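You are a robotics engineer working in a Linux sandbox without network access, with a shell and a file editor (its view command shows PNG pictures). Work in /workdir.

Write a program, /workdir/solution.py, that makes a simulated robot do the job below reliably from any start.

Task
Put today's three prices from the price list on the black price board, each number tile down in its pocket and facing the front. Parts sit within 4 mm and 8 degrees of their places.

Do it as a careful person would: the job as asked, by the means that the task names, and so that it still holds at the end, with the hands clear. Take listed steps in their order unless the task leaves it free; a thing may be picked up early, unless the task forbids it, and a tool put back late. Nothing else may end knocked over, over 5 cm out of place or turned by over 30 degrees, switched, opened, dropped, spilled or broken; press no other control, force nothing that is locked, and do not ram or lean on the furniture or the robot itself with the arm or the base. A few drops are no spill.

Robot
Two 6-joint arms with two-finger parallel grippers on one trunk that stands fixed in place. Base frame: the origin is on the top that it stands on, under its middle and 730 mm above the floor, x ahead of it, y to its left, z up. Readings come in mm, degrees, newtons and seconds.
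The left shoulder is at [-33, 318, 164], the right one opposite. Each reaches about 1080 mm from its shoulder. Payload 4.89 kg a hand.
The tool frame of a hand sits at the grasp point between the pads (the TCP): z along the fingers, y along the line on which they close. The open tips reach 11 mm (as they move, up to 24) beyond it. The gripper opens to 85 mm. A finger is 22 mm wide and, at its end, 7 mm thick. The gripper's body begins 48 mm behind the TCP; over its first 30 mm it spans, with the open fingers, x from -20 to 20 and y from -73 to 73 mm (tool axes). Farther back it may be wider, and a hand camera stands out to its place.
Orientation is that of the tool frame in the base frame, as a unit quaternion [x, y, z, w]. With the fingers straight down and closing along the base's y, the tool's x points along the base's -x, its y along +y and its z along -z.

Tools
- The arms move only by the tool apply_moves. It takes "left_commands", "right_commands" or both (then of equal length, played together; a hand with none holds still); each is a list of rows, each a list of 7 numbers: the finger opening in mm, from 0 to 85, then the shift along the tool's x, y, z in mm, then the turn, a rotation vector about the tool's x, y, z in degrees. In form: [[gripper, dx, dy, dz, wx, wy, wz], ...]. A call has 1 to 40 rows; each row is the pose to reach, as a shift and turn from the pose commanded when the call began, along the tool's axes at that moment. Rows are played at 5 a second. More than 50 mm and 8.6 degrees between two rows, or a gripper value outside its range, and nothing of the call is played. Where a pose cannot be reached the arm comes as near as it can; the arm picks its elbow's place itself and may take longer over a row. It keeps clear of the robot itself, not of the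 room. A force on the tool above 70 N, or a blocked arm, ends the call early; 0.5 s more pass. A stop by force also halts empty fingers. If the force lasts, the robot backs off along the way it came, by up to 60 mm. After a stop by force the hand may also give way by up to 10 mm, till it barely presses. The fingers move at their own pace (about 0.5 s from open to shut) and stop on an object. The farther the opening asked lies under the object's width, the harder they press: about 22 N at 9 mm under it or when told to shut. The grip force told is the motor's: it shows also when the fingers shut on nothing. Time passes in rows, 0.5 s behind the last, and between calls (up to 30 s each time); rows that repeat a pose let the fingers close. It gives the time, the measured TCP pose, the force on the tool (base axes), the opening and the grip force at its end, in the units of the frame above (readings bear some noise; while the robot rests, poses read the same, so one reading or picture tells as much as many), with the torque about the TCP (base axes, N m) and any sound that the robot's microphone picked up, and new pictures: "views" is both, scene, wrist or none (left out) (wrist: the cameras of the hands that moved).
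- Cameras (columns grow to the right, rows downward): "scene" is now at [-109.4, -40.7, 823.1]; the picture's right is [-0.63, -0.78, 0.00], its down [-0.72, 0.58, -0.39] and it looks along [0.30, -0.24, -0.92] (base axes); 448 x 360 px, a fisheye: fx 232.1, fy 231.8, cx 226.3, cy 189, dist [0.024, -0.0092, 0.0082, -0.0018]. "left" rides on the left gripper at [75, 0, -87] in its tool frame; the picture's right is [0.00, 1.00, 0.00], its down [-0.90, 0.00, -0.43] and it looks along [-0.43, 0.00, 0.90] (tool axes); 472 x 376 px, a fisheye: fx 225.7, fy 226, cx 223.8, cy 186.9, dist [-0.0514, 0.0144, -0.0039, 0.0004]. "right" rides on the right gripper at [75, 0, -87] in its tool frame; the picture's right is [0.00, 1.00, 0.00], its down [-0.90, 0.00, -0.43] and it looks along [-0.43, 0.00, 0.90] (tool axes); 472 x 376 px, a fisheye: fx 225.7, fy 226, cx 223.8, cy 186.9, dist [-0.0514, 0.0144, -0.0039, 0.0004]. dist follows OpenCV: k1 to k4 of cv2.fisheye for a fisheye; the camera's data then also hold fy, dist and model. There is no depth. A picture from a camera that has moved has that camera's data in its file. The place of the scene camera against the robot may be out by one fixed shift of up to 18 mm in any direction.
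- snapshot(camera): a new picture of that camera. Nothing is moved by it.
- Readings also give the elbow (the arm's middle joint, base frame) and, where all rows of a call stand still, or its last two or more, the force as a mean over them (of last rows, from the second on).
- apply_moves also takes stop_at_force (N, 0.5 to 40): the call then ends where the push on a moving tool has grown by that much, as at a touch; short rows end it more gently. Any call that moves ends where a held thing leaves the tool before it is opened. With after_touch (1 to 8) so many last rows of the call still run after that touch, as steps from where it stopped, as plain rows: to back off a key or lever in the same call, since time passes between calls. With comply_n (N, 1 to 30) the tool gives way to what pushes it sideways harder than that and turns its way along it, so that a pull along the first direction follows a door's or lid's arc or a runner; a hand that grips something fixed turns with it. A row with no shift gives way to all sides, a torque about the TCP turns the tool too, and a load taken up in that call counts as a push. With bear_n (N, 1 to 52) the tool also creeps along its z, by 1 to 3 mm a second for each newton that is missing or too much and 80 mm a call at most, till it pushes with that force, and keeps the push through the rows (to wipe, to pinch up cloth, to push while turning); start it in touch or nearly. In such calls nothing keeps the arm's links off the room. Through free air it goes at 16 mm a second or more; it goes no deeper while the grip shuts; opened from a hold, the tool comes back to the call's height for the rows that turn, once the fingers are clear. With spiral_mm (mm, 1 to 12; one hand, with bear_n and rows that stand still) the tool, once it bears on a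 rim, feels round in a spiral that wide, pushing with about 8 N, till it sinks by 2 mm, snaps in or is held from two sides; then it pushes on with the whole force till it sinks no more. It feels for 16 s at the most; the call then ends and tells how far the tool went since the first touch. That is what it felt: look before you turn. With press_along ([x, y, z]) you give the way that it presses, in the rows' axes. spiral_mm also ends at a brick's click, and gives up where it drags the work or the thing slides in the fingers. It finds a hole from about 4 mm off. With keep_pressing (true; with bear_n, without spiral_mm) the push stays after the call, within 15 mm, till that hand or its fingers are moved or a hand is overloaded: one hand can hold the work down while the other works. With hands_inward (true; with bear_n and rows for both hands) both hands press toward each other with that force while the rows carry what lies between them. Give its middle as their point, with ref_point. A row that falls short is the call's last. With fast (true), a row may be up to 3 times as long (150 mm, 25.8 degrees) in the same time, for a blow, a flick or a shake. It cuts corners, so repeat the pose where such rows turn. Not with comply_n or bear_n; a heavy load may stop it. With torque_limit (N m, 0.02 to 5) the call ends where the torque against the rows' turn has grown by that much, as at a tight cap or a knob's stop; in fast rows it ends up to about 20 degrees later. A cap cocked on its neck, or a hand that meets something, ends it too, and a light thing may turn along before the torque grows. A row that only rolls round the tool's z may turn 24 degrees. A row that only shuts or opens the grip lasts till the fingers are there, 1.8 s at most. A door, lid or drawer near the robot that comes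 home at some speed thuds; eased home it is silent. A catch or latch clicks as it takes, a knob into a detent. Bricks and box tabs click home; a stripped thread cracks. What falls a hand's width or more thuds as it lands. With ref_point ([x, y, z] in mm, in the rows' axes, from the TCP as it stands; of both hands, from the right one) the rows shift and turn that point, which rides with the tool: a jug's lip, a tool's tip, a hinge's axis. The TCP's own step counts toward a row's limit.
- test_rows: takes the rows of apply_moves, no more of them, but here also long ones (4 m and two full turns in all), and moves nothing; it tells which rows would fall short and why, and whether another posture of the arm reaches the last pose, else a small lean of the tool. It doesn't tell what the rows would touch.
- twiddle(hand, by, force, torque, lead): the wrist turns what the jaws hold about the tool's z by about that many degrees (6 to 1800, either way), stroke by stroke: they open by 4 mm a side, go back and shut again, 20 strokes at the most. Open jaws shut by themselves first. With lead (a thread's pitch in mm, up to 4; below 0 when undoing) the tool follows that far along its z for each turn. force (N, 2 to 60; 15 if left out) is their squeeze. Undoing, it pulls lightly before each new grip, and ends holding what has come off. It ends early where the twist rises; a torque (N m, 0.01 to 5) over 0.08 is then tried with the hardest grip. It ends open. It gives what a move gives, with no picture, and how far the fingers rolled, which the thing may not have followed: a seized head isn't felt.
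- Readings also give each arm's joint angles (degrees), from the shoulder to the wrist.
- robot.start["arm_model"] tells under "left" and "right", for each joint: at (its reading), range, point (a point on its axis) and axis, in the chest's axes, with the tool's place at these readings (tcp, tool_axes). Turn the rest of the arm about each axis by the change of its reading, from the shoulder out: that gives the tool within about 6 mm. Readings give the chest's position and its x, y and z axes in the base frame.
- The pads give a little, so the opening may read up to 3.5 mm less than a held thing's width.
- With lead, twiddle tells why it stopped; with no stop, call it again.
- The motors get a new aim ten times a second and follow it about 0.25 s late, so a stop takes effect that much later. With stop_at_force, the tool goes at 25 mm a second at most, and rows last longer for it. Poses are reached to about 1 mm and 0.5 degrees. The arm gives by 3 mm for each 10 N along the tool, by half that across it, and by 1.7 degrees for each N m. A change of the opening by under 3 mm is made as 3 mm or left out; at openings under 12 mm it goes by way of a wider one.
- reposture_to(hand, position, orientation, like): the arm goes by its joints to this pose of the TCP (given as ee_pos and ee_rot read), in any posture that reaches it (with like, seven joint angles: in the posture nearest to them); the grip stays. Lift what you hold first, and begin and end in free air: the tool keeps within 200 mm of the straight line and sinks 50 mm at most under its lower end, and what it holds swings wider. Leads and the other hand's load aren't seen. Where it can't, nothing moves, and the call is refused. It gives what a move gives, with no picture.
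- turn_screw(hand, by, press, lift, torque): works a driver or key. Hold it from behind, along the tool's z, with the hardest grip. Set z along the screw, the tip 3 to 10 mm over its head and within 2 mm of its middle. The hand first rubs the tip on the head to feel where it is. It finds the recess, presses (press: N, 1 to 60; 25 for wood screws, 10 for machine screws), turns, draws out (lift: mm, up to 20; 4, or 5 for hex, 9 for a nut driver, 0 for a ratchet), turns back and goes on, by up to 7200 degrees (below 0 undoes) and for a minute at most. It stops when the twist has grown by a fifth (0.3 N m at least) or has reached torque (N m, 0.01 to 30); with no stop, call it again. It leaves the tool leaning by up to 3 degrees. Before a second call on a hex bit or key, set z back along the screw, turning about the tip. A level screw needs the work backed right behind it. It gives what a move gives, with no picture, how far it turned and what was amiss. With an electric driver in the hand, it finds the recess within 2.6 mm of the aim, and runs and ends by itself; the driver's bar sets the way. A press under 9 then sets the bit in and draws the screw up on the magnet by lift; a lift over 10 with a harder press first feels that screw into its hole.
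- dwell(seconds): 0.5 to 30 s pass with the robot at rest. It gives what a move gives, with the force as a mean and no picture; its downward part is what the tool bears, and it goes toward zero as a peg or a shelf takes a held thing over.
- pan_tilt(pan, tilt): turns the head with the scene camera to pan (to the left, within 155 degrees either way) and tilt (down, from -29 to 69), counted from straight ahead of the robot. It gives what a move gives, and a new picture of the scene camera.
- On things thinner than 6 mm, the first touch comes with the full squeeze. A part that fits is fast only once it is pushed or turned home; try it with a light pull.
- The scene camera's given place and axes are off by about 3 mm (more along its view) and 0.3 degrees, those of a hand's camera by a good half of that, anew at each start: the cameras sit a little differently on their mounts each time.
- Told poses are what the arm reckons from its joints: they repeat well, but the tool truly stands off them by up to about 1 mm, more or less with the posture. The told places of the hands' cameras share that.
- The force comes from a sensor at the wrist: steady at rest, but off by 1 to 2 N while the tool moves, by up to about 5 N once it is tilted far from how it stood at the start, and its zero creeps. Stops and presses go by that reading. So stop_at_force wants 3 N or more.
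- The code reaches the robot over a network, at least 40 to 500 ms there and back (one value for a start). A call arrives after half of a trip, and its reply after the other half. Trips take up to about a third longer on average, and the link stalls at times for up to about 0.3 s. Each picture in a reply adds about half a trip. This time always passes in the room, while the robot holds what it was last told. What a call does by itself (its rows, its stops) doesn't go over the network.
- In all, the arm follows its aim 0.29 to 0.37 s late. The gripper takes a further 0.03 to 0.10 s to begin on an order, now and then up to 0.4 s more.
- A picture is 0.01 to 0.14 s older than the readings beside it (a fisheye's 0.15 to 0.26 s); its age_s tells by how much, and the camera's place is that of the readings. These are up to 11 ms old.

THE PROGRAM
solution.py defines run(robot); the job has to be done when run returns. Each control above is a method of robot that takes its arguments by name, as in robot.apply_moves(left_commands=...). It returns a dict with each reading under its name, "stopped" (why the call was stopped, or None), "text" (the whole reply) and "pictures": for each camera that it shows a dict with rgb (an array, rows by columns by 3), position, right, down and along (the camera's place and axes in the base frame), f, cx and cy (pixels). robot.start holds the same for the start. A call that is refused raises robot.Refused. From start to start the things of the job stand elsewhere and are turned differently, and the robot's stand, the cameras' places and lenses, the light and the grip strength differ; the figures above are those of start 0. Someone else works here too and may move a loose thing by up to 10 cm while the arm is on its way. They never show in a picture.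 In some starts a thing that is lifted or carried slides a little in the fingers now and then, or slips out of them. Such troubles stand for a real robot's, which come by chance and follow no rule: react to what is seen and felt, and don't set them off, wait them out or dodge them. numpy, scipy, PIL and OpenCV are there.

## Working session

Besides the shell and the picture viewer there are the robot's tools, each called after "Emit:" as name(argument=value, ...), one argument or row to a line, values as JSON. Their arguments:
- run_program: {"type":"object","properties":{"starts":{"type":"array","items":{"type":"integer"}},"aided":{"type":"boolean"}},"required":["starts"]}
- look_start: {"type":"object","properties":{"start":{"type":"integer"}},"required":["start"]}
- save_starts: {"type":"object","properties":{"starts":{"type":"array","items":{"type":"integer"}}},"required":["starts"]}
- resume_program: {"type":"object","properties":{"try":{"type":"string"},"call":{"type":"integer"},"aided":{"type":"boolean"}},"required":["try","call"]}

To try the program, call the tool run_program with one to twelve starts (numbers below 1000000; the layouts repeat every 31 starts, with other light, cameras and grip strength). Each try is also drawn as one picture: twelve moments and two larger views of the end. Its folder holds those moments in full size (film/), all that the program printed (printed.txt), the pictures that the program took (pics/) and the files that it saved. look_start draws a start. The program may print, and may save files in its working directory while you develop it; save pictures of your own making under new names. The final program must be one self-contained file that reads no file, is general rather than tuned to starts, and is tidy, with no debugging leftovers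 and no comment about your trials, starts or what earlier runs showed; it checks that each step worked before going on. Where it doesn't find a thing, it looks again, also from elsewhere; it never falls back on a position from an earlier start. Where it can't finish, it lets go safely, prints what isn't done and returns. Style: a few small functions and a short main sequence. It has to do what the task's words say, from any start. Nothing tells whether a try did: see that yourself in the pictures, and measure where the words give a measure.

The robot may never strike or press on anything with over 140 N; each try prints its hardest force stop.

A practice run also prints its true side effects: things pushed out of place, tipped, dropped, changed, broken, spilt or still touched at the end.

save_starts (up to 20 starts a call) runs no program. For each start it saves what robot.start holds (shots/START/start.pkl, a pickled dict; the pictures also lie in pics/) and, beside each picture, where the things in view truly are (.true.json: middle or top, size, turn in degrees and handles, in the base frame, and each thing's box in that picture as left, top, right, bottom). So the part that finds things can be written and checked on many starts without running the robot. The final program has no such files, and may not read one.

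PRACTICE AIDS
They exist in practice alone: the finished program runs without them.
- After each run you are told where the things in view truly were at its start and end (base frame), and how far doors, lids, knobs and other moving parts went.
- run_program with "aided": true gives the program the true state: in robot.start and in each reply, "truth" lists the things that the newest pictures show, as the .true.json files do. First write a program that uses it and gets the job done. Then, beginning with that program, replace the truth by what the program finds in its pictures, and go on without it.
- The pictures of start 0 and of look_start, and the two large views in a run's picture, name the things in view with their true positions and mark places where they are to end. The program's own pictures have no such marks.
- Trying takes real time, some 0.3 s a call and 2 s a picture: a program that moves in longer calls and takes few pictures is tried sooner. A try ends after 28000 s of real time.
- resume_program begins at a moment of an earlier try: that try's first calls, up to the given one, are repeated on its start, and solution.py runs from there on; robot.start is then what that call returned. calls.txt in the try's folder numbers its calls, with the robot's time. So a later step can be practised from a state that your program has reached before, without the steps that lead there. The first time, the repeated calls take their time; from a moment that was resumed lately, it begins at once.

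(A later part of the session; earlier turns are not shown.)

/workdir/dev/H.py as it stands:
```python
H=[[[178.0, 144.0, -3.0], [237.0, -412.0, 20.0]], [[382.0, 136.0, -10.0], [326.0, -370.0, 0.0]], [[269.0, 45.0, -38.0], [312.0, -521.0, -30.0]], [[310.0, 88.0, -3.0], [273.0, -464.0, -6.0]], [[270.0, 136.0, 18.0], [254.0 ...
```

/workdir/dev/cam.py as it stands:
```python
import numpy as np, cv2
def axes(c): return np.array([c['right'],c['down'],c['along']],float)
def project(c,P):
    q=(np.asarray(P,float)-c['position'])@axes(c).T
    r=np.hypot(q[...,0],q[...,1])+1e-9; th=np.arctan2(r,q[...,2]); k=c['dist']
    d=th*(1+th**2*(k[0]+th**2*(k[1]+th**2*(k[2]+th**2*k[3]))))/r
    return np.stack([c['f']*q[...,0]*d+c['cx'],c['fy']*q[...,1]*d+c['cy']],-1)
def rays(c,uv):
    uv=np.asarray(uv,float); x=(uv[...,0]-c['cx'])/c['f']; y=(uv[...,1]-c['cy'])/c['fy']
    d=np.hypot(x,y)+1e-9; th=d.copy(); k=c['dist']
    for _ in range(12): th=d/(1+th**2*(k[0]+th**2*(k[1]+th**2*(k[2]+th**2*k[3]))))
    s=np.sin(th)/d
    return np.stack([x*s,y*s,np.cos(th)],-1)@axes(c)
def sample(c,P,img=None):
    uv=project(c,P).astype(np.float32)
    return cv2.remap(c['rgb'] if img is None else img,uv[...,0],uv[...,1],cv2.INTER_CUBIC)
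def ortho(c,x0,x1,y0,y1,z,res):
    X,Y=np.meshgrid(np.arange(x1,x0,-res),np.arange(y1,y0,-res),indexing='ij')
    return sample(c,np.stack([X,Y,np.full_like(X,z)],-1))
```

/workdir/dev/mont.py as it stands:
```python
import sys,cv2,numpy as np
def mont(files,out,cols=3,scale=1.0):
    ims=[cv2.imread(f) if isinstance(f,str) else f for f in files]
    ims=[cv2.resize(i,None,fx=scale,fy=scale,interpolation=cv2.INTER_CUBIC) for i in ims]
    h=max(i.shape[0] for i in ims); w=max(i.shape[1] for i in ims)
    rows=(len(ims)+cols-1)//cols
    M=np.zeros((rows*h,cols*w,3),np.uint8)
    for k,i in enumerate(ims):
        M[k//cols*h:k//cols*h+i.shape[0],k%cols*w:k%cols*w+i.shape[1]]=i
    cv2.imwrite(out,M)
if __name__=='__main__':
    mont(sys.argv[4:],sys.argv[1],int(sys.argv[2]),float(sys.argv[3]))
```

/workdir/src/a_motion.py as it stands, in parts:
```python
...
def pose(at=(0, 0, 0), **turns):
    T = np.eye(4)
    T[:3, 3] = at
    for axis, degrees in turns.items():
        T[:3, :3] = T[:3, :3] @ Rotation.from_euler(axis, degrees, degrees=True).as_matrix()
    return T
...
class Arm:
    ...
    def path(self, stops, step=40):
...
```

Emit:
run_program(
  starts=[0,1,2,3,4,5,6,7,8,9,10,11],
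  aided=true,
)

```text
start 0: the program ran to its end; ended at 24 s after 9 calls; force stops 0; side effects: none; picture: runs/011_start0/film.png
truly, at the start (base frame, mm): number two tile middle [178.0, 144.0, 32.0], turned -93.0 degrees; number four tile middle [123.0, 147.0, 32.0], turned -93.0 degrees; number five tile middle [273.0, -351.0, 32.0], turned -70.0 degrees; number zero tile middle [235.0, 187.0, 32.0], turned -93.0 degrees; number one tile middle [180.0, 189.0, 32.0], turned -93.0 degrees; number nine tile middle [170.0, -389.0, 32.0], turned -70.0 degrees; number zero tile middle [233.0, 142.0, 32.0], turned -93.0 degrees; number zero tile middle [231.0, 97.0, 32.0], turned -93.0 degrees; number eight tile middle [252.0, -454.0, 32.0], turned -70.0 degrees; number seven tile middle [237.0, -412.0, 32.0], turned -70.0 degrees; number five tile middle [288.0, -393.0, 32.0], turned -70.0 degrees; price list middle [578.0, -98.0, 133.0], turned -98.0 degrees; number three tile middle [176.0, 99.0, 32.0], turned -93.0 degrees; tile holder middle [178.0, 144.0, 9.0], turned -93.0 degrees
truly, at the end (base frame, mm): number two tile middle [178.0, 144.0, 32.0], turned -93.0 degrees; number four tile middle [123.0, 147.0, 32.0], turned -93.0 degrees; number five tile middle [273.0, -351.0, 32.0], turned -70.0 degrees; number zero tile middle [235.0, 187.0, 32.0], turned -93.0 degrees; number one tile middle [180.0, 189.0, 32.0], turned -93.0 degrees; number nine tile middle [170.0, -389.0, 32.0], turned -70.0 degrees; number zero tile middle [233.0, 142.0, 32.0], turned -93.0 degrees; number zero tile middle [231.0, 97.0, 32.0], turned -93.0 degrees; number eight tile middle [252.0, -454.0, 32.0], turned -70.0 degrees; number seven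 tile middle [237.0, -412.0, 32.0], turned -70.0 degrees; number five tile middle [288.0, -393.0, 32.0], turned -70.0 degrees; price list middle [578.0, -98.0, 133.0], turned -98.0 degrees; number six tile middle [221.0, -370.0, 32.0], turned -70.0 degrees
left True [434.0, 354.4, 450.0] [-10.7, -16.3, 0.0, 88.5, 72.5, 90.0, -1.0] 4.0
right True [-187.8, -315.4, 600.0] [127.2, -19.8, 0.0, 64.7, 45.0, 89.9, -10.1] 15.8

start 1: the program ran to its end; ended at 20 s after 8 calls; force stops 0; side effects: none; picture: runs/011_start1/film.png
truly, at the start (base frame, mm): number two tile middle [382.0, 136.0, 32.0], turned -100.0 degrees; number four tile middle [327.0, 146.0, 32.0], turned -100.0 degrees; number five tile middle [381.0, -326.0, 32.0], turned -90.0 degrees; number zero tile middle [443.0, 171.0, 32.0], turned -100.0 degrees; number one tile middle [389.0, 181.0, 32.0], turned -100.0 degrees; number nine tile middle [271.0, -325.0, 32.0], turned -90.0 degrees; number zero tile middle [436.0, 127.0, 32.0], turned -100.0 degrees; number zero tile middle [428.0, 83.0, 32.0], turned -100.0 degrees; number eight tile middle [325.0, -415.0, 32.0], turned -90.0 degrees; number seven tile middle [326.0, -370.0, 32.0], turned -90.0 degrees; number five tile middle [381.0, -371.0, 32.0], turned -90.0 degrees; number six tile middle [380.0, -416.0, 32.0], turned -90.0 degrees; price list middle [586.0, -209.0, 133.0], turned -98.0 degrees; number three tile middle [374.0, 92.0, 32.0], turned -100.0 degrees; number six tile middle [326.0, -325.0, 32.0], turned -90.0 degrees; tile holder middle [326.0, -370.0, 9.0], turned -90.0 degrees
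truly, at the end (base frame, mm): number two tile middle [382.0, 136.0, 32.0], turned -100.0 degrees; number four tile middle [327.0, 146.0, 32.0], turned -100.0 degrees; number five tile middle [381.0, -326.0, 32.0], turned -90.0 degrees; number zero tile middle [443.0, 171.0, 32.0], turned -100.0 degrees; number one tile middle [389.0, 181.0, 32.0], turned -100.0 degrees; number nine tile middle [271.0, -325.0, 32.0], turned -90.0 degrees; number zero tile middle [436.0, 127.0, 32.0], turned -100.0 degrees; number zero tile middle [428.0, 83.0, 32.0], turned -100.0 degrees; number eight tile middle [325.0, -415.0, 32.0], turned -90.0 degrees; number seven tile middle [326.0, -370.0, 32.0], turned -90.0 degrees; number five tile middle [381.0, -371.0, 32.0], turned -90.0 degrees; number six tile middle [326.0, -325.0, 32.0], turned -90.0 degrees; price list middle [586.0, -209.0, 133.0], turned -98.0 degrees; number three tile middle [374.0, 92.0, 32.0], turned -100.0 degrees; tile holder middle [326.0, -370.0, 9.0], turned -90.0 degrees; number six tile middle [380.0, -416.0, 32.0], turned -90.0 degrees
left True [433.7, 353.7, 450.2] [-10.6, -16.2, 0.0, 88.3, 72.2, 90.0, -0.7] 3.2
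right True [-188.9, -314.1, 600.7] [127.3, -19.4, 0.0, 64.2, 44.7, 90.0, -9.8] 11.8

start 2: the program ran to its end; ended at 22 s after 9 calls; force stops 0; side effects: none; picture: runs/011_start2/film.png
truly, at the start (base frame, mm): number two tile middle [269.0, 45.0, 32.0], turned -128.0 degrees; number four tile middle [225.0, 78.0, 32.0], turned -128.0 degrees; number five tile middle [382.0, -509.0, 32.0], turned -120.0 degrees; number zero tile middle [340.0, 47.0, 32.0], turned -128.0 degrees; number one tile middle [296.0, 80.0, 32.0], turned -128.0 degrees; number nine tile middle [287.0, -455.0, 32.0], turned -120.0 degrees; number zero tile middle [312.0, 11.0, 32.0], turned -128.0 degrees; number zero tile middle [285.0, -25.0, 32.0], turned -128.0 degrees; number eight tile middle [290.0, -560.0, 32.0], turned -120.0 degrees; number seven tile middle [312.0, -521.0, 32.0], turned -120.0 degrees; number five tile middle [360.0, -548.0, 32.0], turned -120.0 degrees; price list middle [593.0, -277.0, 133.0], turned -94.0 degrees; number three tile middle [241.0, 9.0, 32.0], turned -128.0 degrees; tile holder middle [269.0, 45.0, 9.0], turned -128.0 degrees
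truly, at the end (base frame, mm): number two tile middle [269.0, 45.0, 32.0], turned -128.0 degrees; number four tile middle [225.0, 78.0, 32.0], turned -128.0 degrees; number five tile middle [382.0, -509.0, 32.0], turned -120.0 degrees; number zero tile middle [340.0, 47.0, 32.0], turned -128.0 degrees; number one tile middle [296.0, 80.0, 32.0], turned -128.0 degrees; number nine tile middle [287.0, -455.0, 32.0], turned -120.0 degrees; number zero tile middle [312.0, 11.0, 32.0], turned -128.0 degrees; number zero tile middle [285.0, -25.0, 32.0], turned -128.0 degrees; number eight tile middle [290.0, -560.0, 32.0], turned -120.0 degrees; number seven tile middle [312.0, -521.0, 32.0], turned -120.0 degrees; number five tile middle [360.0, -548.0, 32.0], turned -120.0 degrees; number three tile middle [241.0, 9.0, 32.0], turned -128.0 degrees; price list middle [593.0, -277.0, 133.0], turned -94.0 degrees; tile holder middle [269.0, 45.0, 9.0], turned -128.0 degrees; number three tile middle [253.0, 114.0, 32.0], turned -128.0 degrees
left True [433.4, 353.8, 449.9] [-10.6, -16.2, 0.0, 88.4, 72.2, 90.1, -0.6] 4.1
right True [-188.1, -314.3, 599.6] [127.2, -19.6, 0.0, 64.6, 44.9, 90.0, -9.9] 15.5

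start 3: the program ran to its end; ended at 23 s after 9 calls; force stops 0; side effects: none; picture: runs/011_start3/film.png
truly, at the start (base frame, mm): number two tile middle [310.0, 88.0, 32.0], turned -93.0 degrees; number four tile middle [256.0, 91.0, 32.0], turned -93.0 degrees; number five tile middle [332.0, -425.0, 32.0], turned -96.0 degrees; number zero tile middle [368.0, 130.0, 32.0], turned -93.0 degrees; number one tile middle [313.0, 133.0, 32.0], turned -93.0 degrees; number nine tile middle [223.0, -414.0, 32.0], turned -96.0 degrees; number zero tile middle [365.0, 85.0, 32.0], turned -93.0 degrees; number zero tile middle [363.0, 40.0, 32.0], turned -93.0 degrees; number eight tile middle [268.0, -509.0, 32.0], turned -96.0 degrees; number seven tile middle [273.0, -464.0, 32.0], turned -96.0 degrees; number five tile middle [327.0, -470.0, 32.0], turned -96.0 degrees; number three tile middle [308.0, 43.0, 32.0], turned -93.0 degrees; tile holder middle [310.0, 88.0, 9.0], turned -93.0 degrees; number three tile middle [258.0, 136.0, 32.0], turned -93.0 degrees; price list middle [532.0, -301.0, 133.0], turned -77.0 degrees
truly, at the end (base frame, mm): number two tile middle [310.0, 88.0, 32.0], turned -93.0 degrees; number four tile middle [256.0, 91.0, 32.0], turned -93.0 degrees; number five tile middle [332.0, -425.0, 32.0], turned -96.0 degrees; number zero tile middle [368.0, 130.0, 32.0], turned -93.0 degrees; number one tile middle [313.0, 133.0, 32.0], turned -93.0 degrees; number nine tile middle [223.0, -414.0, 32.0], turned -96.0 degrees; number zero tile middle [365.0, 85.0, 32.0], turned -93.0 degrees; number zero tile middle [363.0, 40.0, 32.0], turned -93.0 degrees; number eight tile middle [268.0, -509.0, 32.0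], turned -96.0 degrees; number seven tile middle [273.0, -464.0, 32.0], turned -96.0 degrees; number five tile middle [327.0, -470.0, 32.0], turned -96.0 degrees; price list middle [532.0, -301.0, 133.0], turned -77.0 degrees; number three tile middle [308.0, 43.0, 32.0], turned -93.0 degrees; tile holder middle [310.0, 88.0, 9.0], turned -93.0 degrees; number six tile middle [278.0, -419.0, 32.0], turned -96.0 degrees
left True [434.1, 354.3, 450.1] [-10.8, -15.9, 0.0, 88.1, 71.9, 89.9, -0.6] 3.7
right True [-186.9, -315.3, 600.1] [127.1, -19.9, 0.0, 64.7, 45.1, 90.1, -10.2] 15.3

start 4: the program ran to its end; ended at 21 s after 8 calls; force stops 0; side effects: none; picture: runs/011_start4/film.png
truly, at the start (base frame, mm): number two tile middle [270.0, 136.0, 32.0], turned -72.0 degrees; number four tile middle [218.0, 118.0, 32.0], turned -72.0 degrees; number five tile middle [303.0, -314.0, 32.0], turned -83.0 degrees; number zero tile middle [308.0, 195.0, 32.0], turned -72.0 degrees; number one tile middle [256.0, 178.0, 32.0], turned -72.0 degrees; number nine tile middle [194.0, -327.0, 32.0], turned -83.0 degrees; number zero tile middle [322.0, 153.0, 32.0], turned -72.0 degrees; number zero tile middle [336.0, 110.0, 32.0], turned -72.0 degrees; number eight tile middle [259.0, -410.0, 32.0], turned -83.0 degrees; number seven tile middle [254.0, -365.0, 32.0], turned -83.0 degrees; number five tile middle [308.0, -358.0, 32.0], turned -83.0 degrees; price list middle [464.0, -193.0, 133.0], turned -88.0 degrees; number three tile middle [284.0, 93.0, 32.0], turned -72.0 degrees; number six tile middle [314.0, -403.0, 32.0], turned -83.0 degrees; tile holder middle [270.0, 136.0, 9.0], turned -72.0 degrees; number six tile middle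 [248.0, -320.0, 32.0], turned -83.0 degrees
truly, at the end (base frame, mm): number two tile middle [270.0, 136.0, 32.0], turned -72.0 degrees; number four tile middle [218.0, 118.0, 32.0], turned -72.0 degrees; number five tile middle [303.0, -314.0, 32.0], turned -83.0 degrees; number zero tile middle [308.0, 195.0, 32.0], turned -72.0 degrees; number one tile middle [256.0, 178.0, 32.0], turned -72.0 degrees; number nine tile middle [194.0, -327.0, 32.0], turned -83.0 degrees; number zero tile middle [322.0, 153.0, 32.0], turned -72.0 degrees; number zero tile middle [336.0, 110.0, 32.0], turned -72.0 degrees; number eight tile middle [259.0, -410.0, 32.0], turned -83.0 degrees; number seven tile middle [254.0, -365.0, 32.0], turned -83.0 degrees; number five tile middle [308.0, -358.0, 32.0], turned -83.0 degrees; price list middle [464.0, -193.0, 133.0], turned -88.0 degrees; number six tile middle [248.0, -320.0, 32.0], turned -83.0 degrees; number three tile middle [284.0, 93.0, 32.0], turned -72.0 degrees; number six tile middle [314.0, -403.0, 32.0], turned -83.0 degrees; tile holder middle [254.0, -365.0, 9.0], turned -83.0 degrees
left True [433.5, 354.1, 449.7] [-10.7, -16.3, 0.0, 88.5, 72.4, 90.0, -0.5] 3.6
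right True [-187.2, -315.4, 598.9] [127.4, -19.8, 0.0, 64.8, 45.0, 90.2, -9.7] 11.7

start 5: the program ran to its end; ended at 22 s after 9 calls; force stops 0; side effects: none; picture: runs/011_start5/film.png
truly, at the start (base frame, mm): number two tile middle [339.0, 76.0, 32.0], turned -82.0 degrees; number four tile middle [285.0, 68.0, 32.0], turned -82.0 degrees; number five tile middle [370.0, -437.0, 32.0], turned -81.0 degrees; number zero tile middle [387.0, 129.0, 32.0], turned -82.0 degrees; number one tile middle [333.0, 121.0, 32.0], turned -82.0 degrees; number nine tile middle [261.0, -454.0, 32.0], turned -81.0 degrees; number zero tile middle [394.0, 84.0, 32.0], turned -82.0 degrees; number zero tile middle [400.0, 40.0, 32.0], turned -82.0 degrees; number eight tile middle [329.0, -534.0, 32.0], turned -81.0 degrees; number seven tile middle [322.0, -490.0, 32.0], turned -81.0 degrees; number five tile middle [377.0, -481.0, 32.0], turned -81.0 degrees; number three tile middle [346.0, 32.0, 32.0], turned -82.0 degrees; price list middle [553.0, -139.0, 133.0], turned -95.0 degrees; tile holder middle [339.0, 76.0, 9.0], turned -82.0 degrees; number three tile middle [278.0, 112.0, 32.0], turned -82.0 degrees
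truly, at the end (base frame, mm): number two tile middle [339.0, 76.0, 32.0], turned -82.0 degrees; number four tile middle [285.0, 68.0, 32.0], turned -82.0 degrees; number five tile middle [370.0, -437.0, 32.0], turned -81.0 degrees; number zero tile middle [387.0, 129.0, 32.0], turned -82.0 degrees; number one tile middle [333.0, 121.0, 32.0], turned -82.0 degrees; number nine tile middle [261.0, -454.0, 32.0], turned -81.0 degrees; number zero tile middle [394.0, 84.0, 32.0], turned -82.0 degrees; number zero tile middle [400.0, 40.0, 32.0], turned -82.0 degrees; number eight tile middle [329.0, -534.0, 32.0], turned -81.0 degrees; number seven tile middle [322.0, -490.0, 32.0], turned -81.0 degrees; number five tile middle [377.0, -481.0, 32.0], turned -81.0 degrees; price list middle [553.0, -139.0, 133.0], turned -95.0 degrees; number three tile middle [346.0, 32.0, 32.0], turned -82.0 degrees; tile holder middle [339.0, 76.0, 9.0], turned -82.0 degrees; number three tile middle [278.0, 112.0, 32.0], turned -82.0 degrees
left True [433.9, 354.1, 450.1] [-10.6, -16.2, 0.0, 88.4, 72.3, 90.0, -0.6] 3.7
right True [-188.1, -314.9, 599.8] [127.1, -19.7, 0.0, 64.6, 44.9, 89.9, -10.0] 15.1

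start 6: the program ran to its end; ended at 26 s after 9 calls; force stops 0; side effects: none; picture: runs/011_start6/film.png
truly, at the start (base frame, mm): number two tile middle [286.0, 67.0, 32.0], turned -53.0 degrees; number four tile middle [242.0, 34.0, 32.0], turned -53.0 degrees; number five tile middle [327.0, -410.0, 32.0], turned -88.0 degrees; number zero tile middle [302.0, 136.0, 32.0], turned -53.0 degrees; number one tile middle [259.0, 103.0, 32.0], turned -53.0 degrees; number nine tile middle [217.0, -414.0, 32.0], turned -88.0 degrees; number zero tile middle [330.0, 100.0, 32.0], turned -53.0 degrees; number zero tile middle [357.0, 64.0, 32.0], turned -53.0 degrees; number eight tile middle [275.0, -502.0, 32.0], turned -88.0 degrees; number seven tile middle [273.0, -457.0, 32.0], turned -88.0 degrees; number five tile middle [328.0, -455.0, 32.0], turned -88.0 degrees; number three tile middle [313.0, 31.0, 32.0], turned -53.0 degrees; price list middle [564.0, -182.0, 133.0], turned -84.0 degrees; tile holder middle [286.0, 67.0, 9.0], turned -53.0 degrees; number three tile middle [215.0, 70.0, 32.0], turned -53.0 degrees
truly, at the end (base frame, mm): number two tile middle [286.0, 67.0, 32.0], turned -53.0 degrees; number four tile middle [242.0, 34.0, 32.0], turned -53.0 degrees; number five tile middle [327.0, -410.0, 32.0], turned -88.0 degrees; number zero tile middle [302.0, 136.0, 32.0], turned -53.0 degrees; number one tile middle [259.0, 103.0, 32.0], turned -53.0 degrees; number nine tile middle [217.0, -414.0, 32.0], turned -88.0 degrees; number zero tile middle [330.0, 100.0, 32.0], turned -53.0 degrees; number zero tile middle [357.0, 64.0, 32.0], turned -53.0 degrees; number eight tile middle [275.0, -502.0,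 32.0], turned -88.0 degrees; number seven tile middle [273.0, -457.0, 32.0], turned -88.0 degrees; number five tile middle [328.0, -455.0, 32.0], turned -88.0 degrees; price list middle [564.0, -182.0, 133.0], turned -84.0 degrees; number three tile middle [313.0, 31.0, 32.0], turned -53.0 degrees; number three tile middle [215.0, 70.0, 32.0], turned -53.0 degrees; tile holder middle [286.0, 67.0, 9.0], turned -53.0 degrees; number six tile middle [272.0, -412.0, 32.0], turned -88.0 degrees
left True [433.9, 354.5, 450.1] [-10.7, -16.0, 0.0, 88.2, 72.0, 90.1, -0.6] 4.1
right True [-187.7, -315.1, 599.5] [127.3, -19.8, 0.0, 64.8, 45.2, 90.1, -9.9] 16.6

start 7: the program ran to its end; ended at 23 s after 9 calls; force stops 0; side effects: none; picture: runs/011_start7/film.png
truly, at the start (base frame, mm): number two tile middle [372.0, 122.0, 32.0], turned -91.0 degrees; number four tile middle [317.0, 123.0, 32.0], turned -91.0 degrees; number five tile middle [350.0, -366.0, 32.0], turned -73.0 degrees; number zero tile middle [428.0, 166.0, 32.0], turned -91.0 degrees; number one tile middle [373.0, 167.0, 32.0], turned -91.0 degrees; number nine tile middle [245.0, -398.0, 32.0], turned -73.0 degrees; number zero tile middle [427.0, 121.0, 32.0], turned -91.0 degrees; number zero tile middle [426.0, 76.0, 32.0], turned -91.0 degrees; number eight tile middle [324.0, -468.0, 32.0], turned -73.0 degrees; number seven tile middle [311.0, -425.0, 32.0], turned -73.0 degrees; number five tile middle [363.0, -410.0, 32.0], turned -73.0 degrees; price list middle [578.0, -209.0, 133.0], turned -82.0 degrees; number three tile middle [371.0, 77.0, 32.0], turned -91.0 degrees; tile holder middle [372.0, 122.0, 9.0], turned -91.0 degrees; number three tile middle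 [318.0, 168.0, 32.0], turned -91.0 degrees
truly, at the end (base frame, mm): number two tile middle [372.0, 122.0, 32.0], turned -91.0 degrees; number four tile middle [317.0, 123.0, 32.0], turned -91.0 degrees; number five tile middle [350.0, -366.0, 32.0], turned -73.0 degrees; number zero tile middle [428.0, 166.0, 32.0], turned -91.0 degrees; number one tile middle [373.0, 167.0, 32.0], turned -91.0 degrees; number nine tile middle [245.0, -398.0, 32.0], turned -73.0 degrees; number zero tile middle [427.0, 121.0, 32.0], turned -91.0 degrees; number zero tile middle [426.0, 76.0, 32.0], turned -91.0 degrees; number eight tile middle [324.0, -468.0, 32.0], turned -73.0 degrees; number seven tile middle [311.0, -425.0, 32.0], turned -73.0 degrees; number five tile middle [363.0, -410.0, 32.0], turned -73.0 degrees; price list middle [578.0, -209.0, 133.0], turned -82.0 degrees; number three tile middle [371.0, 77.0, 32.0], turned -91.0 degrees; number six tile middle [298.0, -382.0, 32.0], turned -73.0 degrees
left True [434.3, 353.5, 449.7] [-10.6, -16.0, 0.0, 88.3, 72.1, 90.1, -0.7] 3.8
right True [-188.5, -314.4, 599.9] [127.1, -19.4, 0.0, 64.4, 44.7, 89.9, -9.7] 15.4

start 8: the program ran to its end; ended at 19 s after 8 calls; force stops 0; side effects: none; picture: runs/011_start8/film.png
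truly, at the start (base frame, mm): number two tile middle [195.0, 169.0, 32.0], turned -111.0 degrees; number four tile middle [144.0, 189.0, 32.0], turned -111.0 degrees; number five tile middle [333.0, -356.0, 32.0], turned -111.0 degrees; number zero tile middle [262.0, 191.0, 32.0], turned -111.0 degrees; number one tile middle [211.0, 211.0, 32.0], turned -111.0 degrees; number nine tile middle [231.0, -316.0, 32.0], turned -111.0 degrees; number zero tile middle [246.0, 149.0, 32.0], turned -111.0 degrees; number zero tile middle [230.0, 107.0, 32.0], turned -111.0 degrees; number eight tile middle [249.0, -420.0, 32.0], turned -111.0 degrees; number seven tile middle [266.0, -378.0, 32.0], turned -111.0 degrees; number five tile middle [317.0, -398.0, 32.0], turned -111.0 degrees; price list middle [485.0, -154.0, 133.0], turned -87.0 degrees; number six tile middle [301.0, -440.0, 32.0], turned -111.0 degrees; number six tile middle [282.0, -336.0, 32.0], turned -111.0 degrees; tile holder middle [266.0, -378.0, 9.0], turned -111.0 degrees
truly, at the end (base frame, mm): number two tile middle [195.0, 169.0, 32.0], turned -111.0 degrees; number four tile middle [144.0, 189.0, 32.0], turned -111.0 degrees; number five tile middle [333.0, -356.0, 32.0], turned -111.0 degrees; number zero tile middle [262.0, 191.0, 32.0], turned -111.0 degrees; number one tile middle [211.0, 211.0, 32.0], turned -111.0 degrees; number nine tile middle [231.0, -316.0, 32.0], turned -111.0 degrees; number zero tile middle [246.0, 149.0, 32.0], turned -111.0 degrees; number zero tile middle [230.0, 107.0, 32.0], turned -111.0 degrees; number eight tile middle [249.0, -420.0, 32.0], turned -111.0 degrees; number seven tile middle [266.0, -378.0, 32.0], turned -111.0 degrees; number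 five tile middle [317.0, -398.0, 32.0], turned -111.0 degrees; price list middle [485.0, -154.0, 133.0], turned -87.0 degrees; number six tile middle [282.0, -336.0, 32.0], turned -111.0 degrees; tile holder middle [266.0, -378.0, 9.0], turned -111.0 degrees
left True [434.0, 354.2, 449.9] [-10.7, -16.2, 0.0, 88.4, 72.3, 90.0, -0.5] 3.9
right True [-188.3, -313.6, 599.7] [127.3, -19.5, 0.0, 64.5, 45.0, 90.2, -9.4] 12.3

start 9: the program ran to its end; ended at 21 s after 8 calls; force stops 0; side effects: none; picture: runs/011_start9/film.png
truly, at the start (base frame, mm): number two tile middle [363.0, 163.0, 32.0], turned -95.0 degrees; number four tile middle [308.0, 167.0, 32.0], turned -95.0 degrees; number five tile middle [395.0, -345.0, 32.0], turned -79.0 degrees; number zero tile middle [422.0, 203.0, 32.0], turned -95.0 degrees; number one tile middle [367.0, 208.0, 32.0], turned -95.0 degrees; number nine tile middle [287.0, -366.0, 32.0], turned -79.0 degrees; number zero tile middle [418.0, 158.0, 32.0], turned -95.0 degrees; number zero tile middle [414.0, 114.0, 32.0], turned -95.0 degrees; number eight tile middle [359.0, -444.0, 32.0], turned -79.0 degrees; number seven tile middle [350.0, -399.0, 32.0], turned -79.0 degrees; number five tile middle [404.0, -389.0, 32.0], turned -79.0 degrees; price list middle [582.0, -47.0, 133.0], turned -90.0 degrees; number three tile middle [360.0, 118.0, 32.0], turned -95.0 degrees; tile holder middle [363.0, 163.0, 9.0], turned -95.0 degrees; number six tile middle [413.0, -433.0, 32.0], turned -79.0 degrees; number three tile middle [312.0, 212.0, 32.0], turned -95.0 degrees
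truly, at the end (base frame, mm): number two tile middle [363.0, 163.0, 32.0], turned -95.0 degrees; number four tile middle [308.0, 167.0, 32.0], turned -95.0 degrees; number five tile middle [395.0, -345.0, 32.0], turned -79.0 degrees; number zero tile middle [422.0, 203.0, 32.0], turned -95.0 degrees; number one tile middle [367.0, 208.0, 32.0], turned -95.0 degrees; number nine tile middle [287.0, -366.0, 32.0], turned -79.0 degrees; number zero tile middle [418.0, 158.0, 32.0], turned -95.0 degrees; number zero tile middle [414.0, 114.0, 32.0], turned -95.0 degrees; number eight tile middle [359.0, -444.0, 32.0], turned -79.0 degrees; number seven tile middle [350.0, -399.0, 32.0], turned -79.0 degrees; number five tile middle [404.0, -389.0, 32.0], turned -79.0 degrees; price list middle [582.0, -47.0, 133.0], turned -90.0 degrees; number six tile middle [341.0, -355.0, 32.0], turned -79.0 degrees; number three tile middle [360.0, 118.0, 32.0], turned -95.0 degrees; tile holder middle [350.0, -399.0, 9.0], turned -79.0 degrees
left True [434.1, 353.9, 450.2] [-10.5, -16.0, 0.0, 88.2, 72.2, 90.2, -0.6] 3.4
right True [-188.4, -315.1, 599.9] [127.4, -19.6, 0.0, 64.5, 44.9, 90.1, -9.6] 12.2

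start 10: the program ran to its end; ended at 25 s after 9 calls; force stops 0; side effects: none; picture: runs/011_start10/film.png
truly, at the start (base frame, mm): number two tile middle [227.0, 73.0, 32.0], turned -98.0 degrees; number four tile middle [172.0, 80.0, 32.0], turned -98.0 degrees; number five tile middle [299.0, -466.0, 32.0], turned -79.0 degrees; number zero tile middle [287.0, 110.0, 32.0], turned -98.0 degrees; number one tile middle [233.0, 117.0, 32.0], turned -98.0 degrees; number nine tile middle [191.0, -486.0, 32.0], turned -79.0 degrees; number zero tile middle [281.0, 65.0, 32.0], turned -98.0 degrees; number zero tile middle [275.0, 20.0, 32.0], turned -98.0 degrees; number eight tile middle [262.0, -564.0, 32.0], turned -79.0 degrees; number seven tile middle [253.0, -520.0, 32.0], turned -79.0 degrees; number five tile middle [308.0, -510.0, 32.0], turned -79.0 degrees; price list middle [503.0, -123.0, 133.0], turned -88.0 degrees; number three tile middle [220.0, 28.0, 32.0], turned -98.0 degrees; tile holder middle [227.0, 73.0, 9.0], turned -98.0 degrees; number three tile middle [178.0, 125.0, 32.0], turned -98.0 degrees
truly, at the end (base frame, mm): number two tile middle [227.0, 73.0, 32.0], turned -98.0 degrees; number four tile middle [172.0, 80.0, 32.0], turned -98.0 degrees; number five tile middle [299.0, -466.0, 32.0], turned -79.0 degrees; number zero tile middle [287.0, 110.0, 32.0], turned -98.0 degrees; number one tile middle [233.0, 117.0, 32.0], turned -98.0 degrees; number nine tile middle [191.0, -486.0, 32.0], turned -79.0 degrees; number zero tile middle [281.0, 65.0, 32.0], turned -98.0 degrees; number zero tile middle [275.0, 20.0, 32.0], turned -98.0 degrees; number eight tile middle [262.0, -564.0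, 32.0], turned -79.0 degrees; number seven tile middle [253.0, -520.0, 32.0], turned -79.0 degrees; number five tile middle [308.0, -510.0, 32.0], turned -79.0 degrees; price list middle [503.0, -123.0, 133.0], turned -88.0 degrees; number three tile middle [220.0, 28.0, 32.0], turned -98.0 degrees; tile holder middle [227.0, 73.0, 9.0], turned -98.0 degrees
left True [433.5, 354.5, 450.4] [-10.7, -16.3, 0.0, 88.5, 72.4, 90.1, -0.9] 4.0
right True [-188.1, -314.8, 599.8] [127.2, -19.7, 0.0, 64.7, 45.1, 90.0, -9.8] 16.3

start 11: the program ran to its end; ended at 18 s after 8 calls; force stops 0; side effects: none; picture: runs/011_start11/film.png
truly, at the start (base frame, mm): number two tile middle [85.0, 218.0, 32.0], turned -99.0 degrees; number five tile middle [266.0, -300.0, 32.0], turned -64.0 degrees; number zero tile middle [146.0, 254.0, 32.0], turned -99.0 degrees; number one tile middle [92.0, 263.0, 32.0], turned -99.0 degrees; number nine tile middle [167.0, -348.0, 32.0], turned -64.0 degrees; number zero tile middle [139.0, 209.0, 32.0], turned -99.0 degrees; number zero tile middle [132.0, 165.0, 32.0], turned -99.0 degrees; number eight tile middle [256.0, -405.0, 32.0], turned -64.0 degrees; number seven tile middle [236.0, -364.0, 32.0], turned -64.0 degrees; number five tile middle [286.0, -340.0, 32.0], turned -64.0 degrees; price list middle [383.0, 2.0, 133.0], turned -79.0 degrees; number six tile middle [305.0, -381.0, 32.0], turned -64.0 degrees; number six tile middle [217.0, -324.0, 32.0], turned -64.0 degrees; tile holder middle [236.0, -364.0, 9.0], turned -64.0 degrees
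truly, at the end (base frame, mm): number two tile middle [85.0, 218.0, 32.0], turned -99.0 degrees; number four tile middle [30.0, 227.0, 32.0], turned -99.0 degrees; number five tile middle [266.0, -300.0, 32.0], turned -64.0 degrees; number zero tile middle [146.0, 254.0, 32.0], turned -99.0 degrees; number one tile middle [92.0, 263.0, 32.0], turned -99.0 degrees; number nine tile middle [167.0, -348.0, 32.0], turned -64.0 degrees; number zero tile middle [139.0, 209.0, 32.0], turned -99.0 degrees; number zero tile middle [132.0, 165.0, 32.0], turned -99.0 degrees; number eight tile middle [256.0, -405.0, 32.0], turned -64.0 degrees; number seven tile middle [236.0, -364.0, 32.0], turned -64.0 degrees; number five tile middle [286.0, -340.0, 32.0], turned -64.0 degrees; price list middle [383.0, 2.0, 133.0], turned -79.0 degrees; number six tile middle [217.0, -324.0, 32.0], turned -64.0 degrees; number six tile middle [305.0, -381.0, 32.0], turned -64.0 degrees; tile holder middle [236.0, -364.0, 9.0], turned -64.0 degrees
left True [433.9, 354.0, 449.9] [-10.6, -16.0, 0.0, 88.2, 72.1, 90.1, -0.4] 3.7
right True [-187.9, -315.2, 600.5] [127.1, -19.7, 0.0, 64.4, 44.8, 89.9, -9.9] 11.4
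```

```bash
cd /workdir; python3 - <<'E'
import pickle,sys
sys.path.insert(0,'dev')
from mont import mont
A=[];Bm=[]
for s in range(12):
    L=pickle.load(open(f'runs/011_start{s}/log.pkl','rb'))
    A.append(L[0][2]['pictures']['scene']['rgb'][...,::-1].copy())
    Bm+= [r['pictures'][c]['rgb'][...,::-1].copy() for t,c,r in L[1:]]
    print(s,L[0][2]['pictures']['scene']['position'],L[0][2]['pictures']['scene']['f'])
mont(A,'view/a.png',4,1.0); mont(Bm[:12],'view/b.png',4,1.0)
E
```

```text
0 [-9.320e+01 -1.000e-01  8.245e+02] 232.1
1 [-93.1  -0.  824.5] 232.1
2 [-9.320e+01  1.000e-01  8.245e+02] 232.1
3 [-93.3   0.  824.5] 232.1
4 [-9.320e+01 -1.000e-01  8.245e+02] 232.1
5 [-93.1  -0.  824.6] 232.1
6 [-9.330e+01  1.000e-01  8.245e+02] 232.1
7 [-9.320e+01 -1.000e-01  8.245e+02] 232.1
8 [-9.330e+01  1.000e-01  8.244e+02] 232.1
9 [-9.320e+01  1.000e-01  8.245e+02] 232.1
10 [-93.1  -0.  824.6] 232.1
11 [-93.2  -0.  824.6] 232.1
```

View /workdir/view/a.png

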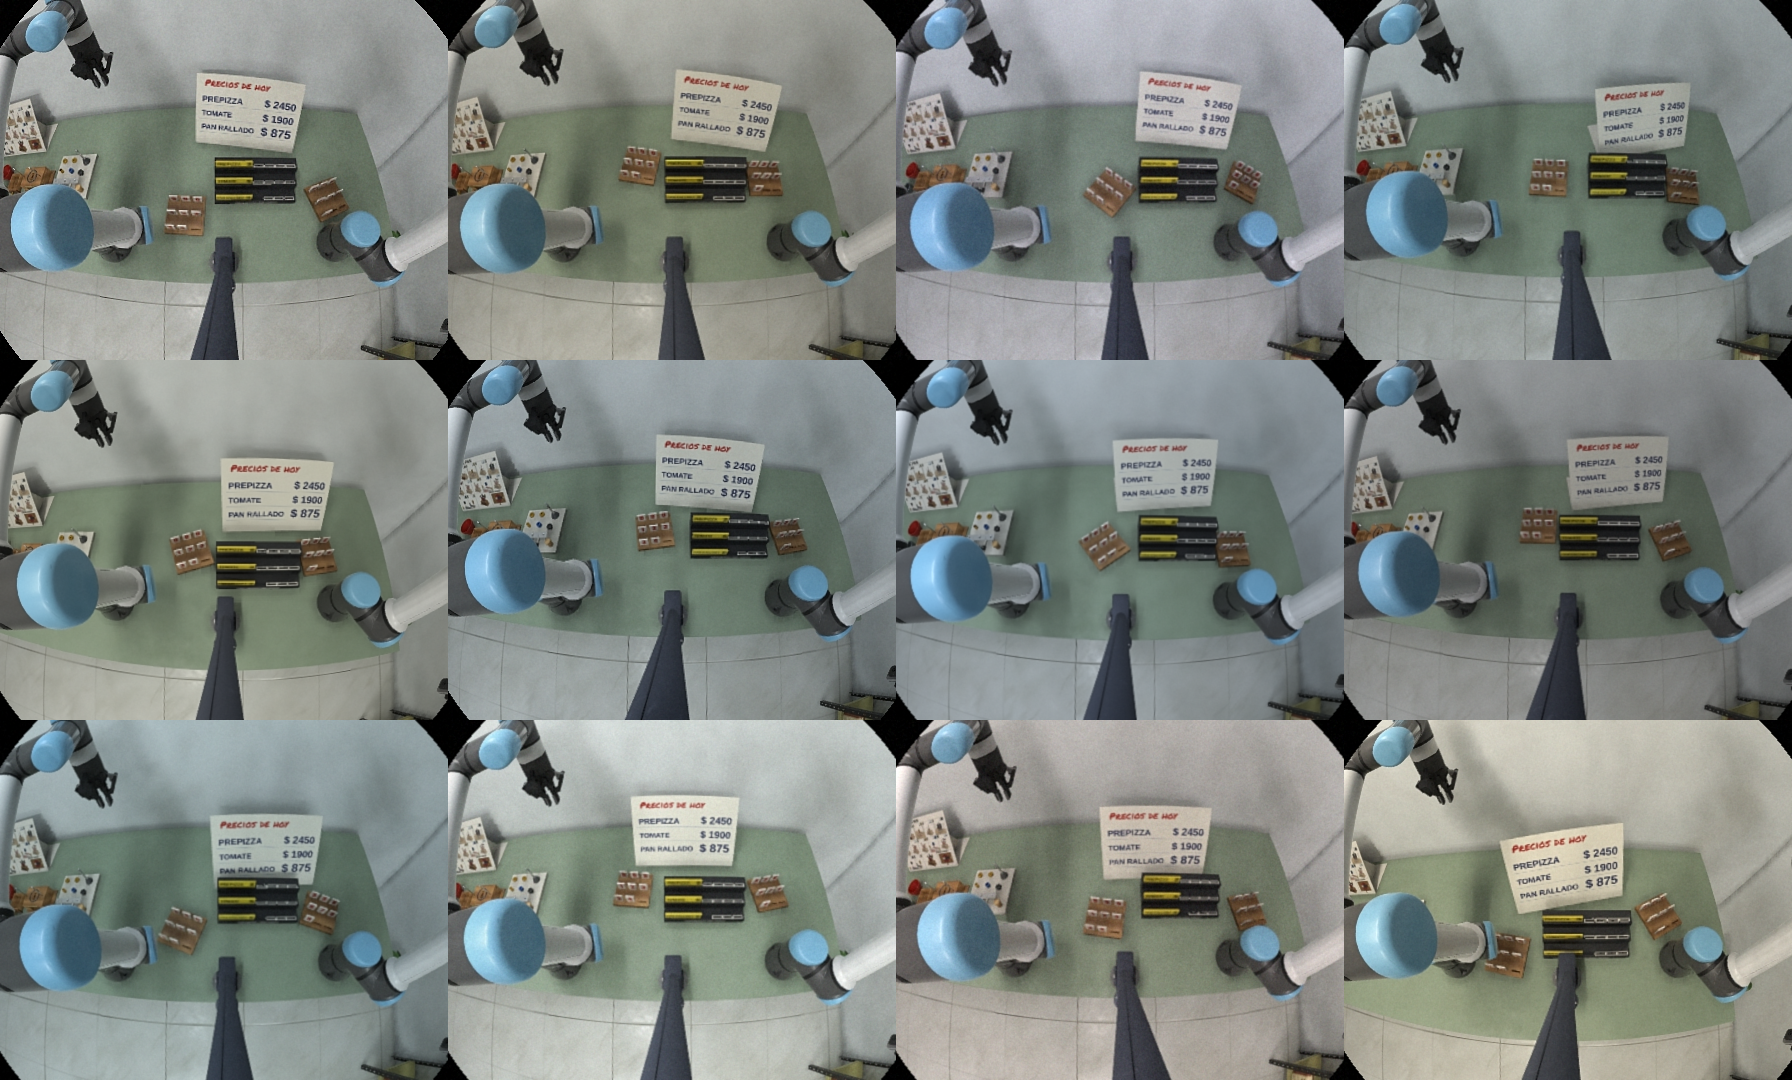

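View /workdir/view/b.png

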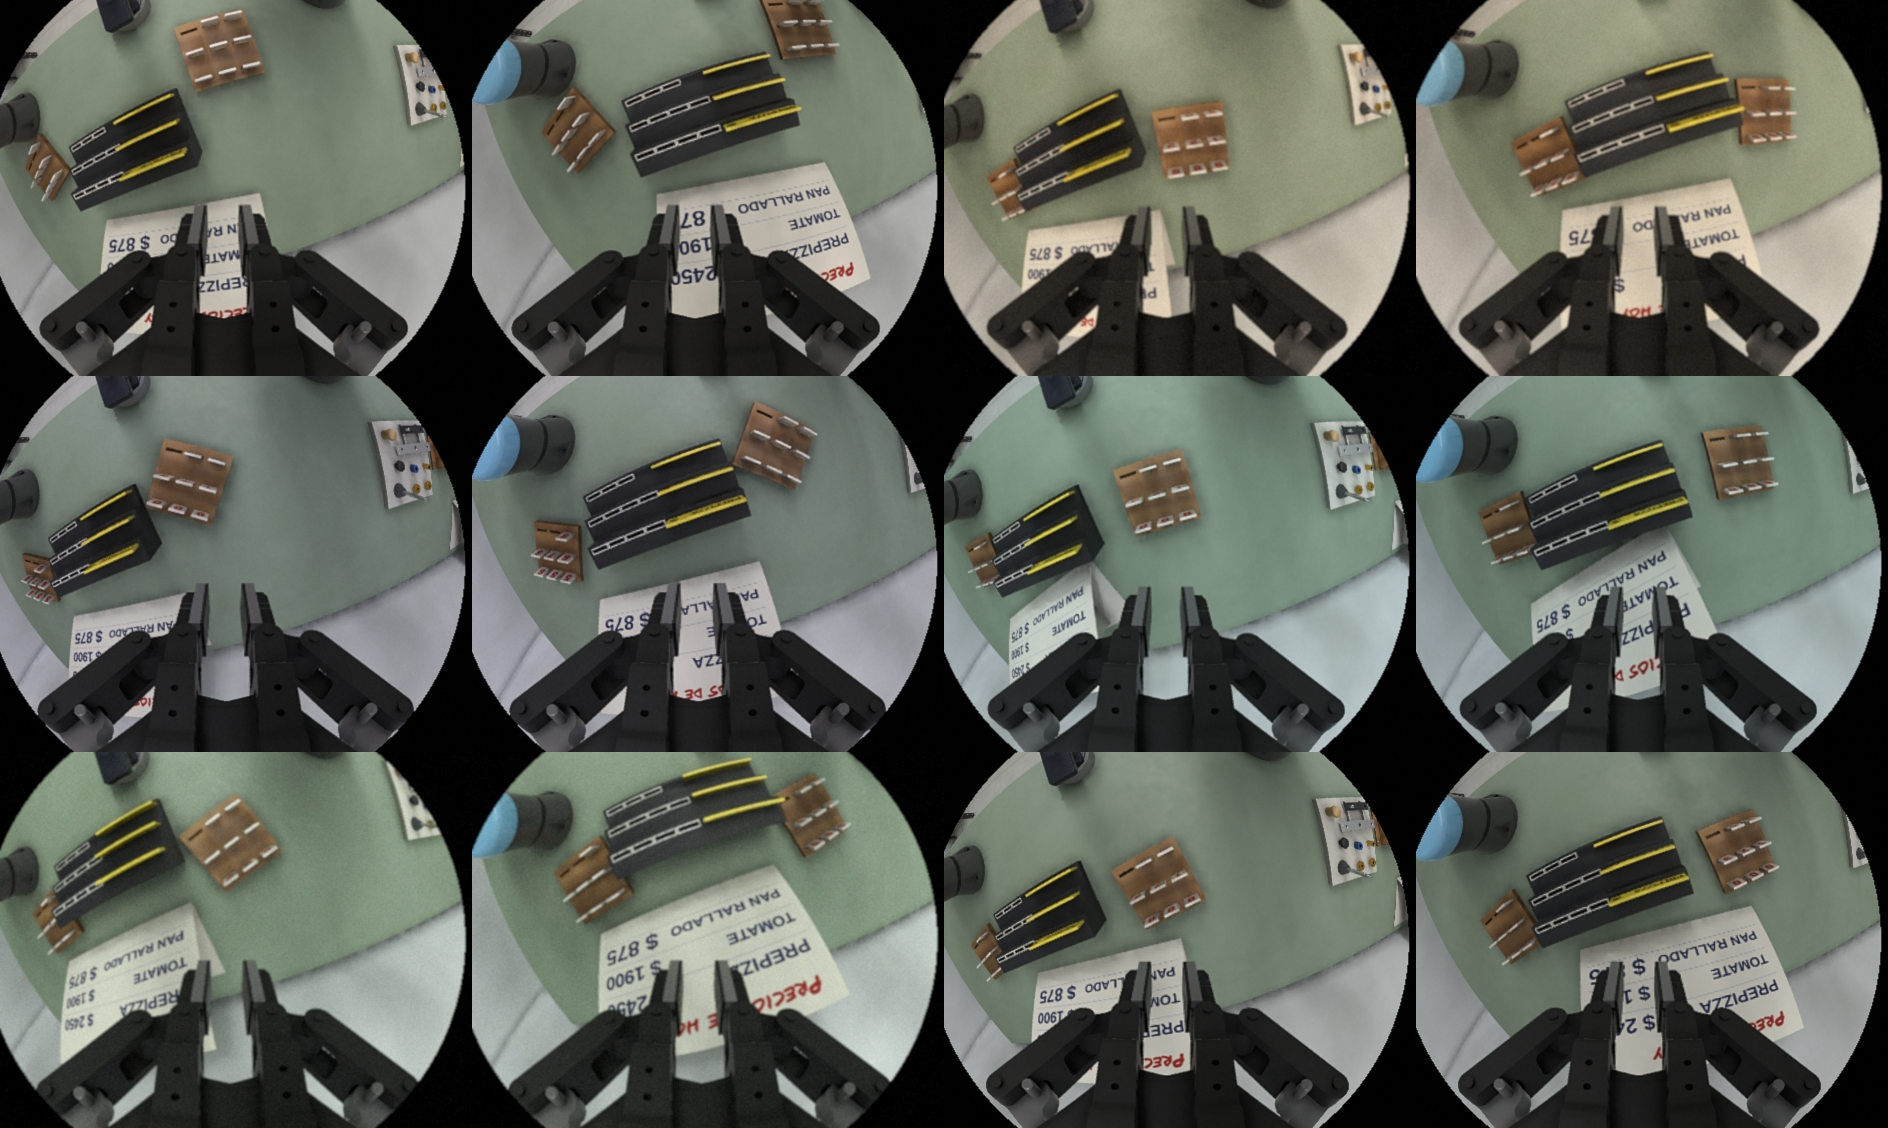

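```bash
cd /workdir; cat > dev/p1.py <<'E'
import sys,pickle,numpy as np,cv2
sys.path.insert(0,'dev'); sys.path.insert(0,'src')
from a_motion import pose,inv
from cam import *
from H import H
from mont import mont
GREEN,WOOD,WHITE,BLACK,YELLOW,RED,ANY=range(7)
def apply(T,P): return P@T[:3,:3].T+T[:3,3]
def box(lo,hi,paint): return (pose((np.add(lo,hi))/2),np.subtract(hi,lo)/2,paint)
def placed(T,parts): return [(T@B,h,p) for B,h,p in parts]
def cast(boxes,eye,rays):
    depth=np.where(rays[...,2]<-.05,-eye[2]/np.minimum(rays[...,2],-.05),np.inf); paint=np.where(np.isfinite(depth),GREEN,ANY)
    for T,half,colour in boxes:
        to=T[:3,3]-eye
        near=rays@to>np.sqrt(max(to@to-half@half,0))
        d=rays[near]@T[:3,:3]+1e-9; o=to@T[:3,:3]
        a,b=o/d,half/abs(d)
        t0,t1=(a-b).max(-1),(a+b).min(-1)
        hit=(t0<t1)&(t0>0)&(t0<depth[near])
        near[near]=hit
        depth[near],paint[near]=t0[hit],colour
    return depth,paint
def holder(slots): return [box((-75,-72,0),(75,72,18),WOOD)]+[box((55*i-2.5,45*j-16,7),(55*i+2.5,45*j+16,57),WHITE) for i,j in slots]
SL=[[(i,j) for i in (-1,0,1) for j in (-1,0,1) if (i,j)!=(-1,-1)],[(i,j) for i in (-1,0,1) for j in (-1,0,1) if (i,j) not in((-1,-1),(-1,0))]]
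def allrays(c):
    h,w=c['rgb'].shape[:2]; return rays(c,np.dstack(np.meshgrid(np.arange(w),np.arange(h))))
def balance(rgb):
    s=cv2.GaussianBlur(rgb.astype(np.float32),(0,0),2).reshape(-1,3)
    s=s[(s[:,1]>60)&(s[:,2]>.6*s[:,1])]
    k=s[:,1]/s[:,[0,2]].max(1)
    return np.median(s[k>np.percentile(k,85)],0)
if __name__=='__main__':
  for s in range(12):
    L=pickle.load(open(f'runs/011_start{s}/log.pkl','rb'))
    for t,cn,r in L[:2]:
        c=r['pictures'][cn]; ref=balance(c['rgb'])
        bs=sum([placed(pose((x,y,0),z=a),holder(sl)) for (x,y,a),sl in zip(H[s],SL)],[])
        R=allrays(c); d,p=cast(bs,np.array(c['position']),R)
        f=np.log((c['rgb']+1.)/ref); F=np.dstack([f[...,0]-f[...,1],f[...,2]-f[...,1],f[...,1]])
        P=c['position']+R*np.minimum(d,3000)[...,None]
        tab=(p==GREEN)&(P[...,0]>60)&(P[...,0]<350)&(P[...,1]>230)&(P[...,1]<330)
        out=[]
        for m in (tab,p==WOOD,p==WHITE):
            m=m&(P[...,1]>-50)
            out.append(np.median(F[m],0).round(2).tolist() if m.any() else None)
        print(s,cn,ref.round(),np.log(ref/ref[1]).round(2)[[0,2]],*out)
E
python3 dev/p1.py
```

```text
0 scene [109. 122. 105.] [-0.11 -0.15] [0.0, 0.01, -0.03] [0.34, -0.12, -0.3] [0.26, -0.04, -0.22]
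0 left [115. 126. 109.] [-0.09 -0.15] [0.01, 0.01, -0.08] [0.33, -0.11, -0.32] [0.19, 0.02, -0.12]
1 scene [104. 114.  94.] [-0.09 -0.19] [-0.0, 0.01, 0.0] [0.35, -0.19, -0.28] [0.25, 0.01, -0.11]
1 left [128. 133. 106.] [-0.03 -0.22] [0.01, 0.01, -0.04] [0.36, -0.18, -0.37] [0.18, 0.07, 0.05]
2 scene [106. 118. 109.] [-0.1  -0.08] [-0.0, 0.02, -0.02] [0.35, -0.15, -0.29] [0.2, 0.01, -0.06]
2 left [103. 114. 105.] [-0.1  -0.08] [0.01, 0.01, -0.05] [0.37, -0.18, -0.43] [0.19, 0.05, 0.13]
3 scene [ 96. 112.  98.] [-0.15 -0.13] [-0.0, 0.02, -0.04] [0.33, -0.16, -0.29] [0.32, -0.01, -0.21]
3 left [109. 128. 113.] [-0.17 -0.12] [0.0, 0.01, 0.01] [0.35, -0.16, -0.38] [0.23, 0.03, -0.03]
4 scene [111. 124. 103.] [-0.11 -0.18] [-0.0, 0.01, -0.05] [0.35, -0.16, -0.35] [0.22, 0.03, -0.06]
4 left [110. 128. 107.] [-0.15 -0.17] [0.0, 0.01, -0.01] [0.34, -0.13, -0.29] [0.19, 0.06, 0.12]
5 scene [ 96. 111.  98.] [-0.15 -0.12] [-0.0, 0.01, -0.01] [0.32, -0.15, -0.27] [0.33, -0.04, -0.23]
5 left [109. 123. 106.] [-0.12 -0.14] [0.01, 0.01, -0.05] [0.37, -0.18, -0.46] [0.19, 0.05, 0.02]
6 scene [ 96. 112. 103.] [-0.16 -0.09] [-0.0, 0.01, 0.03] [0.34, -0.16, -0.24] [0.28, -0.0, -0.14]
6 left [112. 132. 121.] [-0.17 -0.08] [0.01, 0.01, 0.06] [0.35, -0.14, -0.33] [0.19, 0.05, 0.09]
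7 scene [86. 96. 84.] [-0.11 -0.13] [-0.0, 0.01, -0.02] [0.34, -0.18, -0.37] [0.29, 0.01, -0.2]
7 left [105. 115. 100.] [-0.09 -0.14] [0.01, 0.01, -0.08] [0.37, -0.19, -0.46] [0.21, 0.05, -0.06]
8 scene [ 94. 114. 101.] [-0.18 -0.12] [-0.01, 0.02, -0.08] [0.34, -0.13, -0.33] [0.2, 0.01, -0.15]
8 left [ 92. 112.  98.] [-0.2  -0.13] [0.01, 0.01, -0.18] [0.34, -0.12, -0.46] [0.17, 0.07, 0.09]
9 scene [123. 140. 120.] [-0.13 -0.15] [-0.0, 0.01, -0.03] [0.34, -0.17, -0.29] [0.25, 0.02, -0.11]
9 left [124. 141. 121.] [-0.13 -0.15] [0.01, 0.01, 0.04] [0.36, -0.17, -0.31] [0.18, 0.06, 0.14]
10 scene [113. 121. 103.] [-0.07 -0.16] [-0.0, 0.02, -0.03] [0.32, -0.13, -0.24] [0.33, -0.08, -0.27]
10 left [113. 125. 107.] [-0.1  -0.16] [0.01, 0.01, -0.02] [0.35, -0.15, -0.39] [0.17, 0.07, 0.25]
11 scene [127. 136. 109.] [-0.07 -0.22] [-0.0, 0.01, -0.09] [0.34, -0.17, -0.5] [0.27, -0.02, -0.41]
11 left [142. 151. 122.] [-0.06 -0.22] [0.0, 0.01, -0.08] [0.31, -0.11, -0.48] [0.16, 0.02, -0.21]
```

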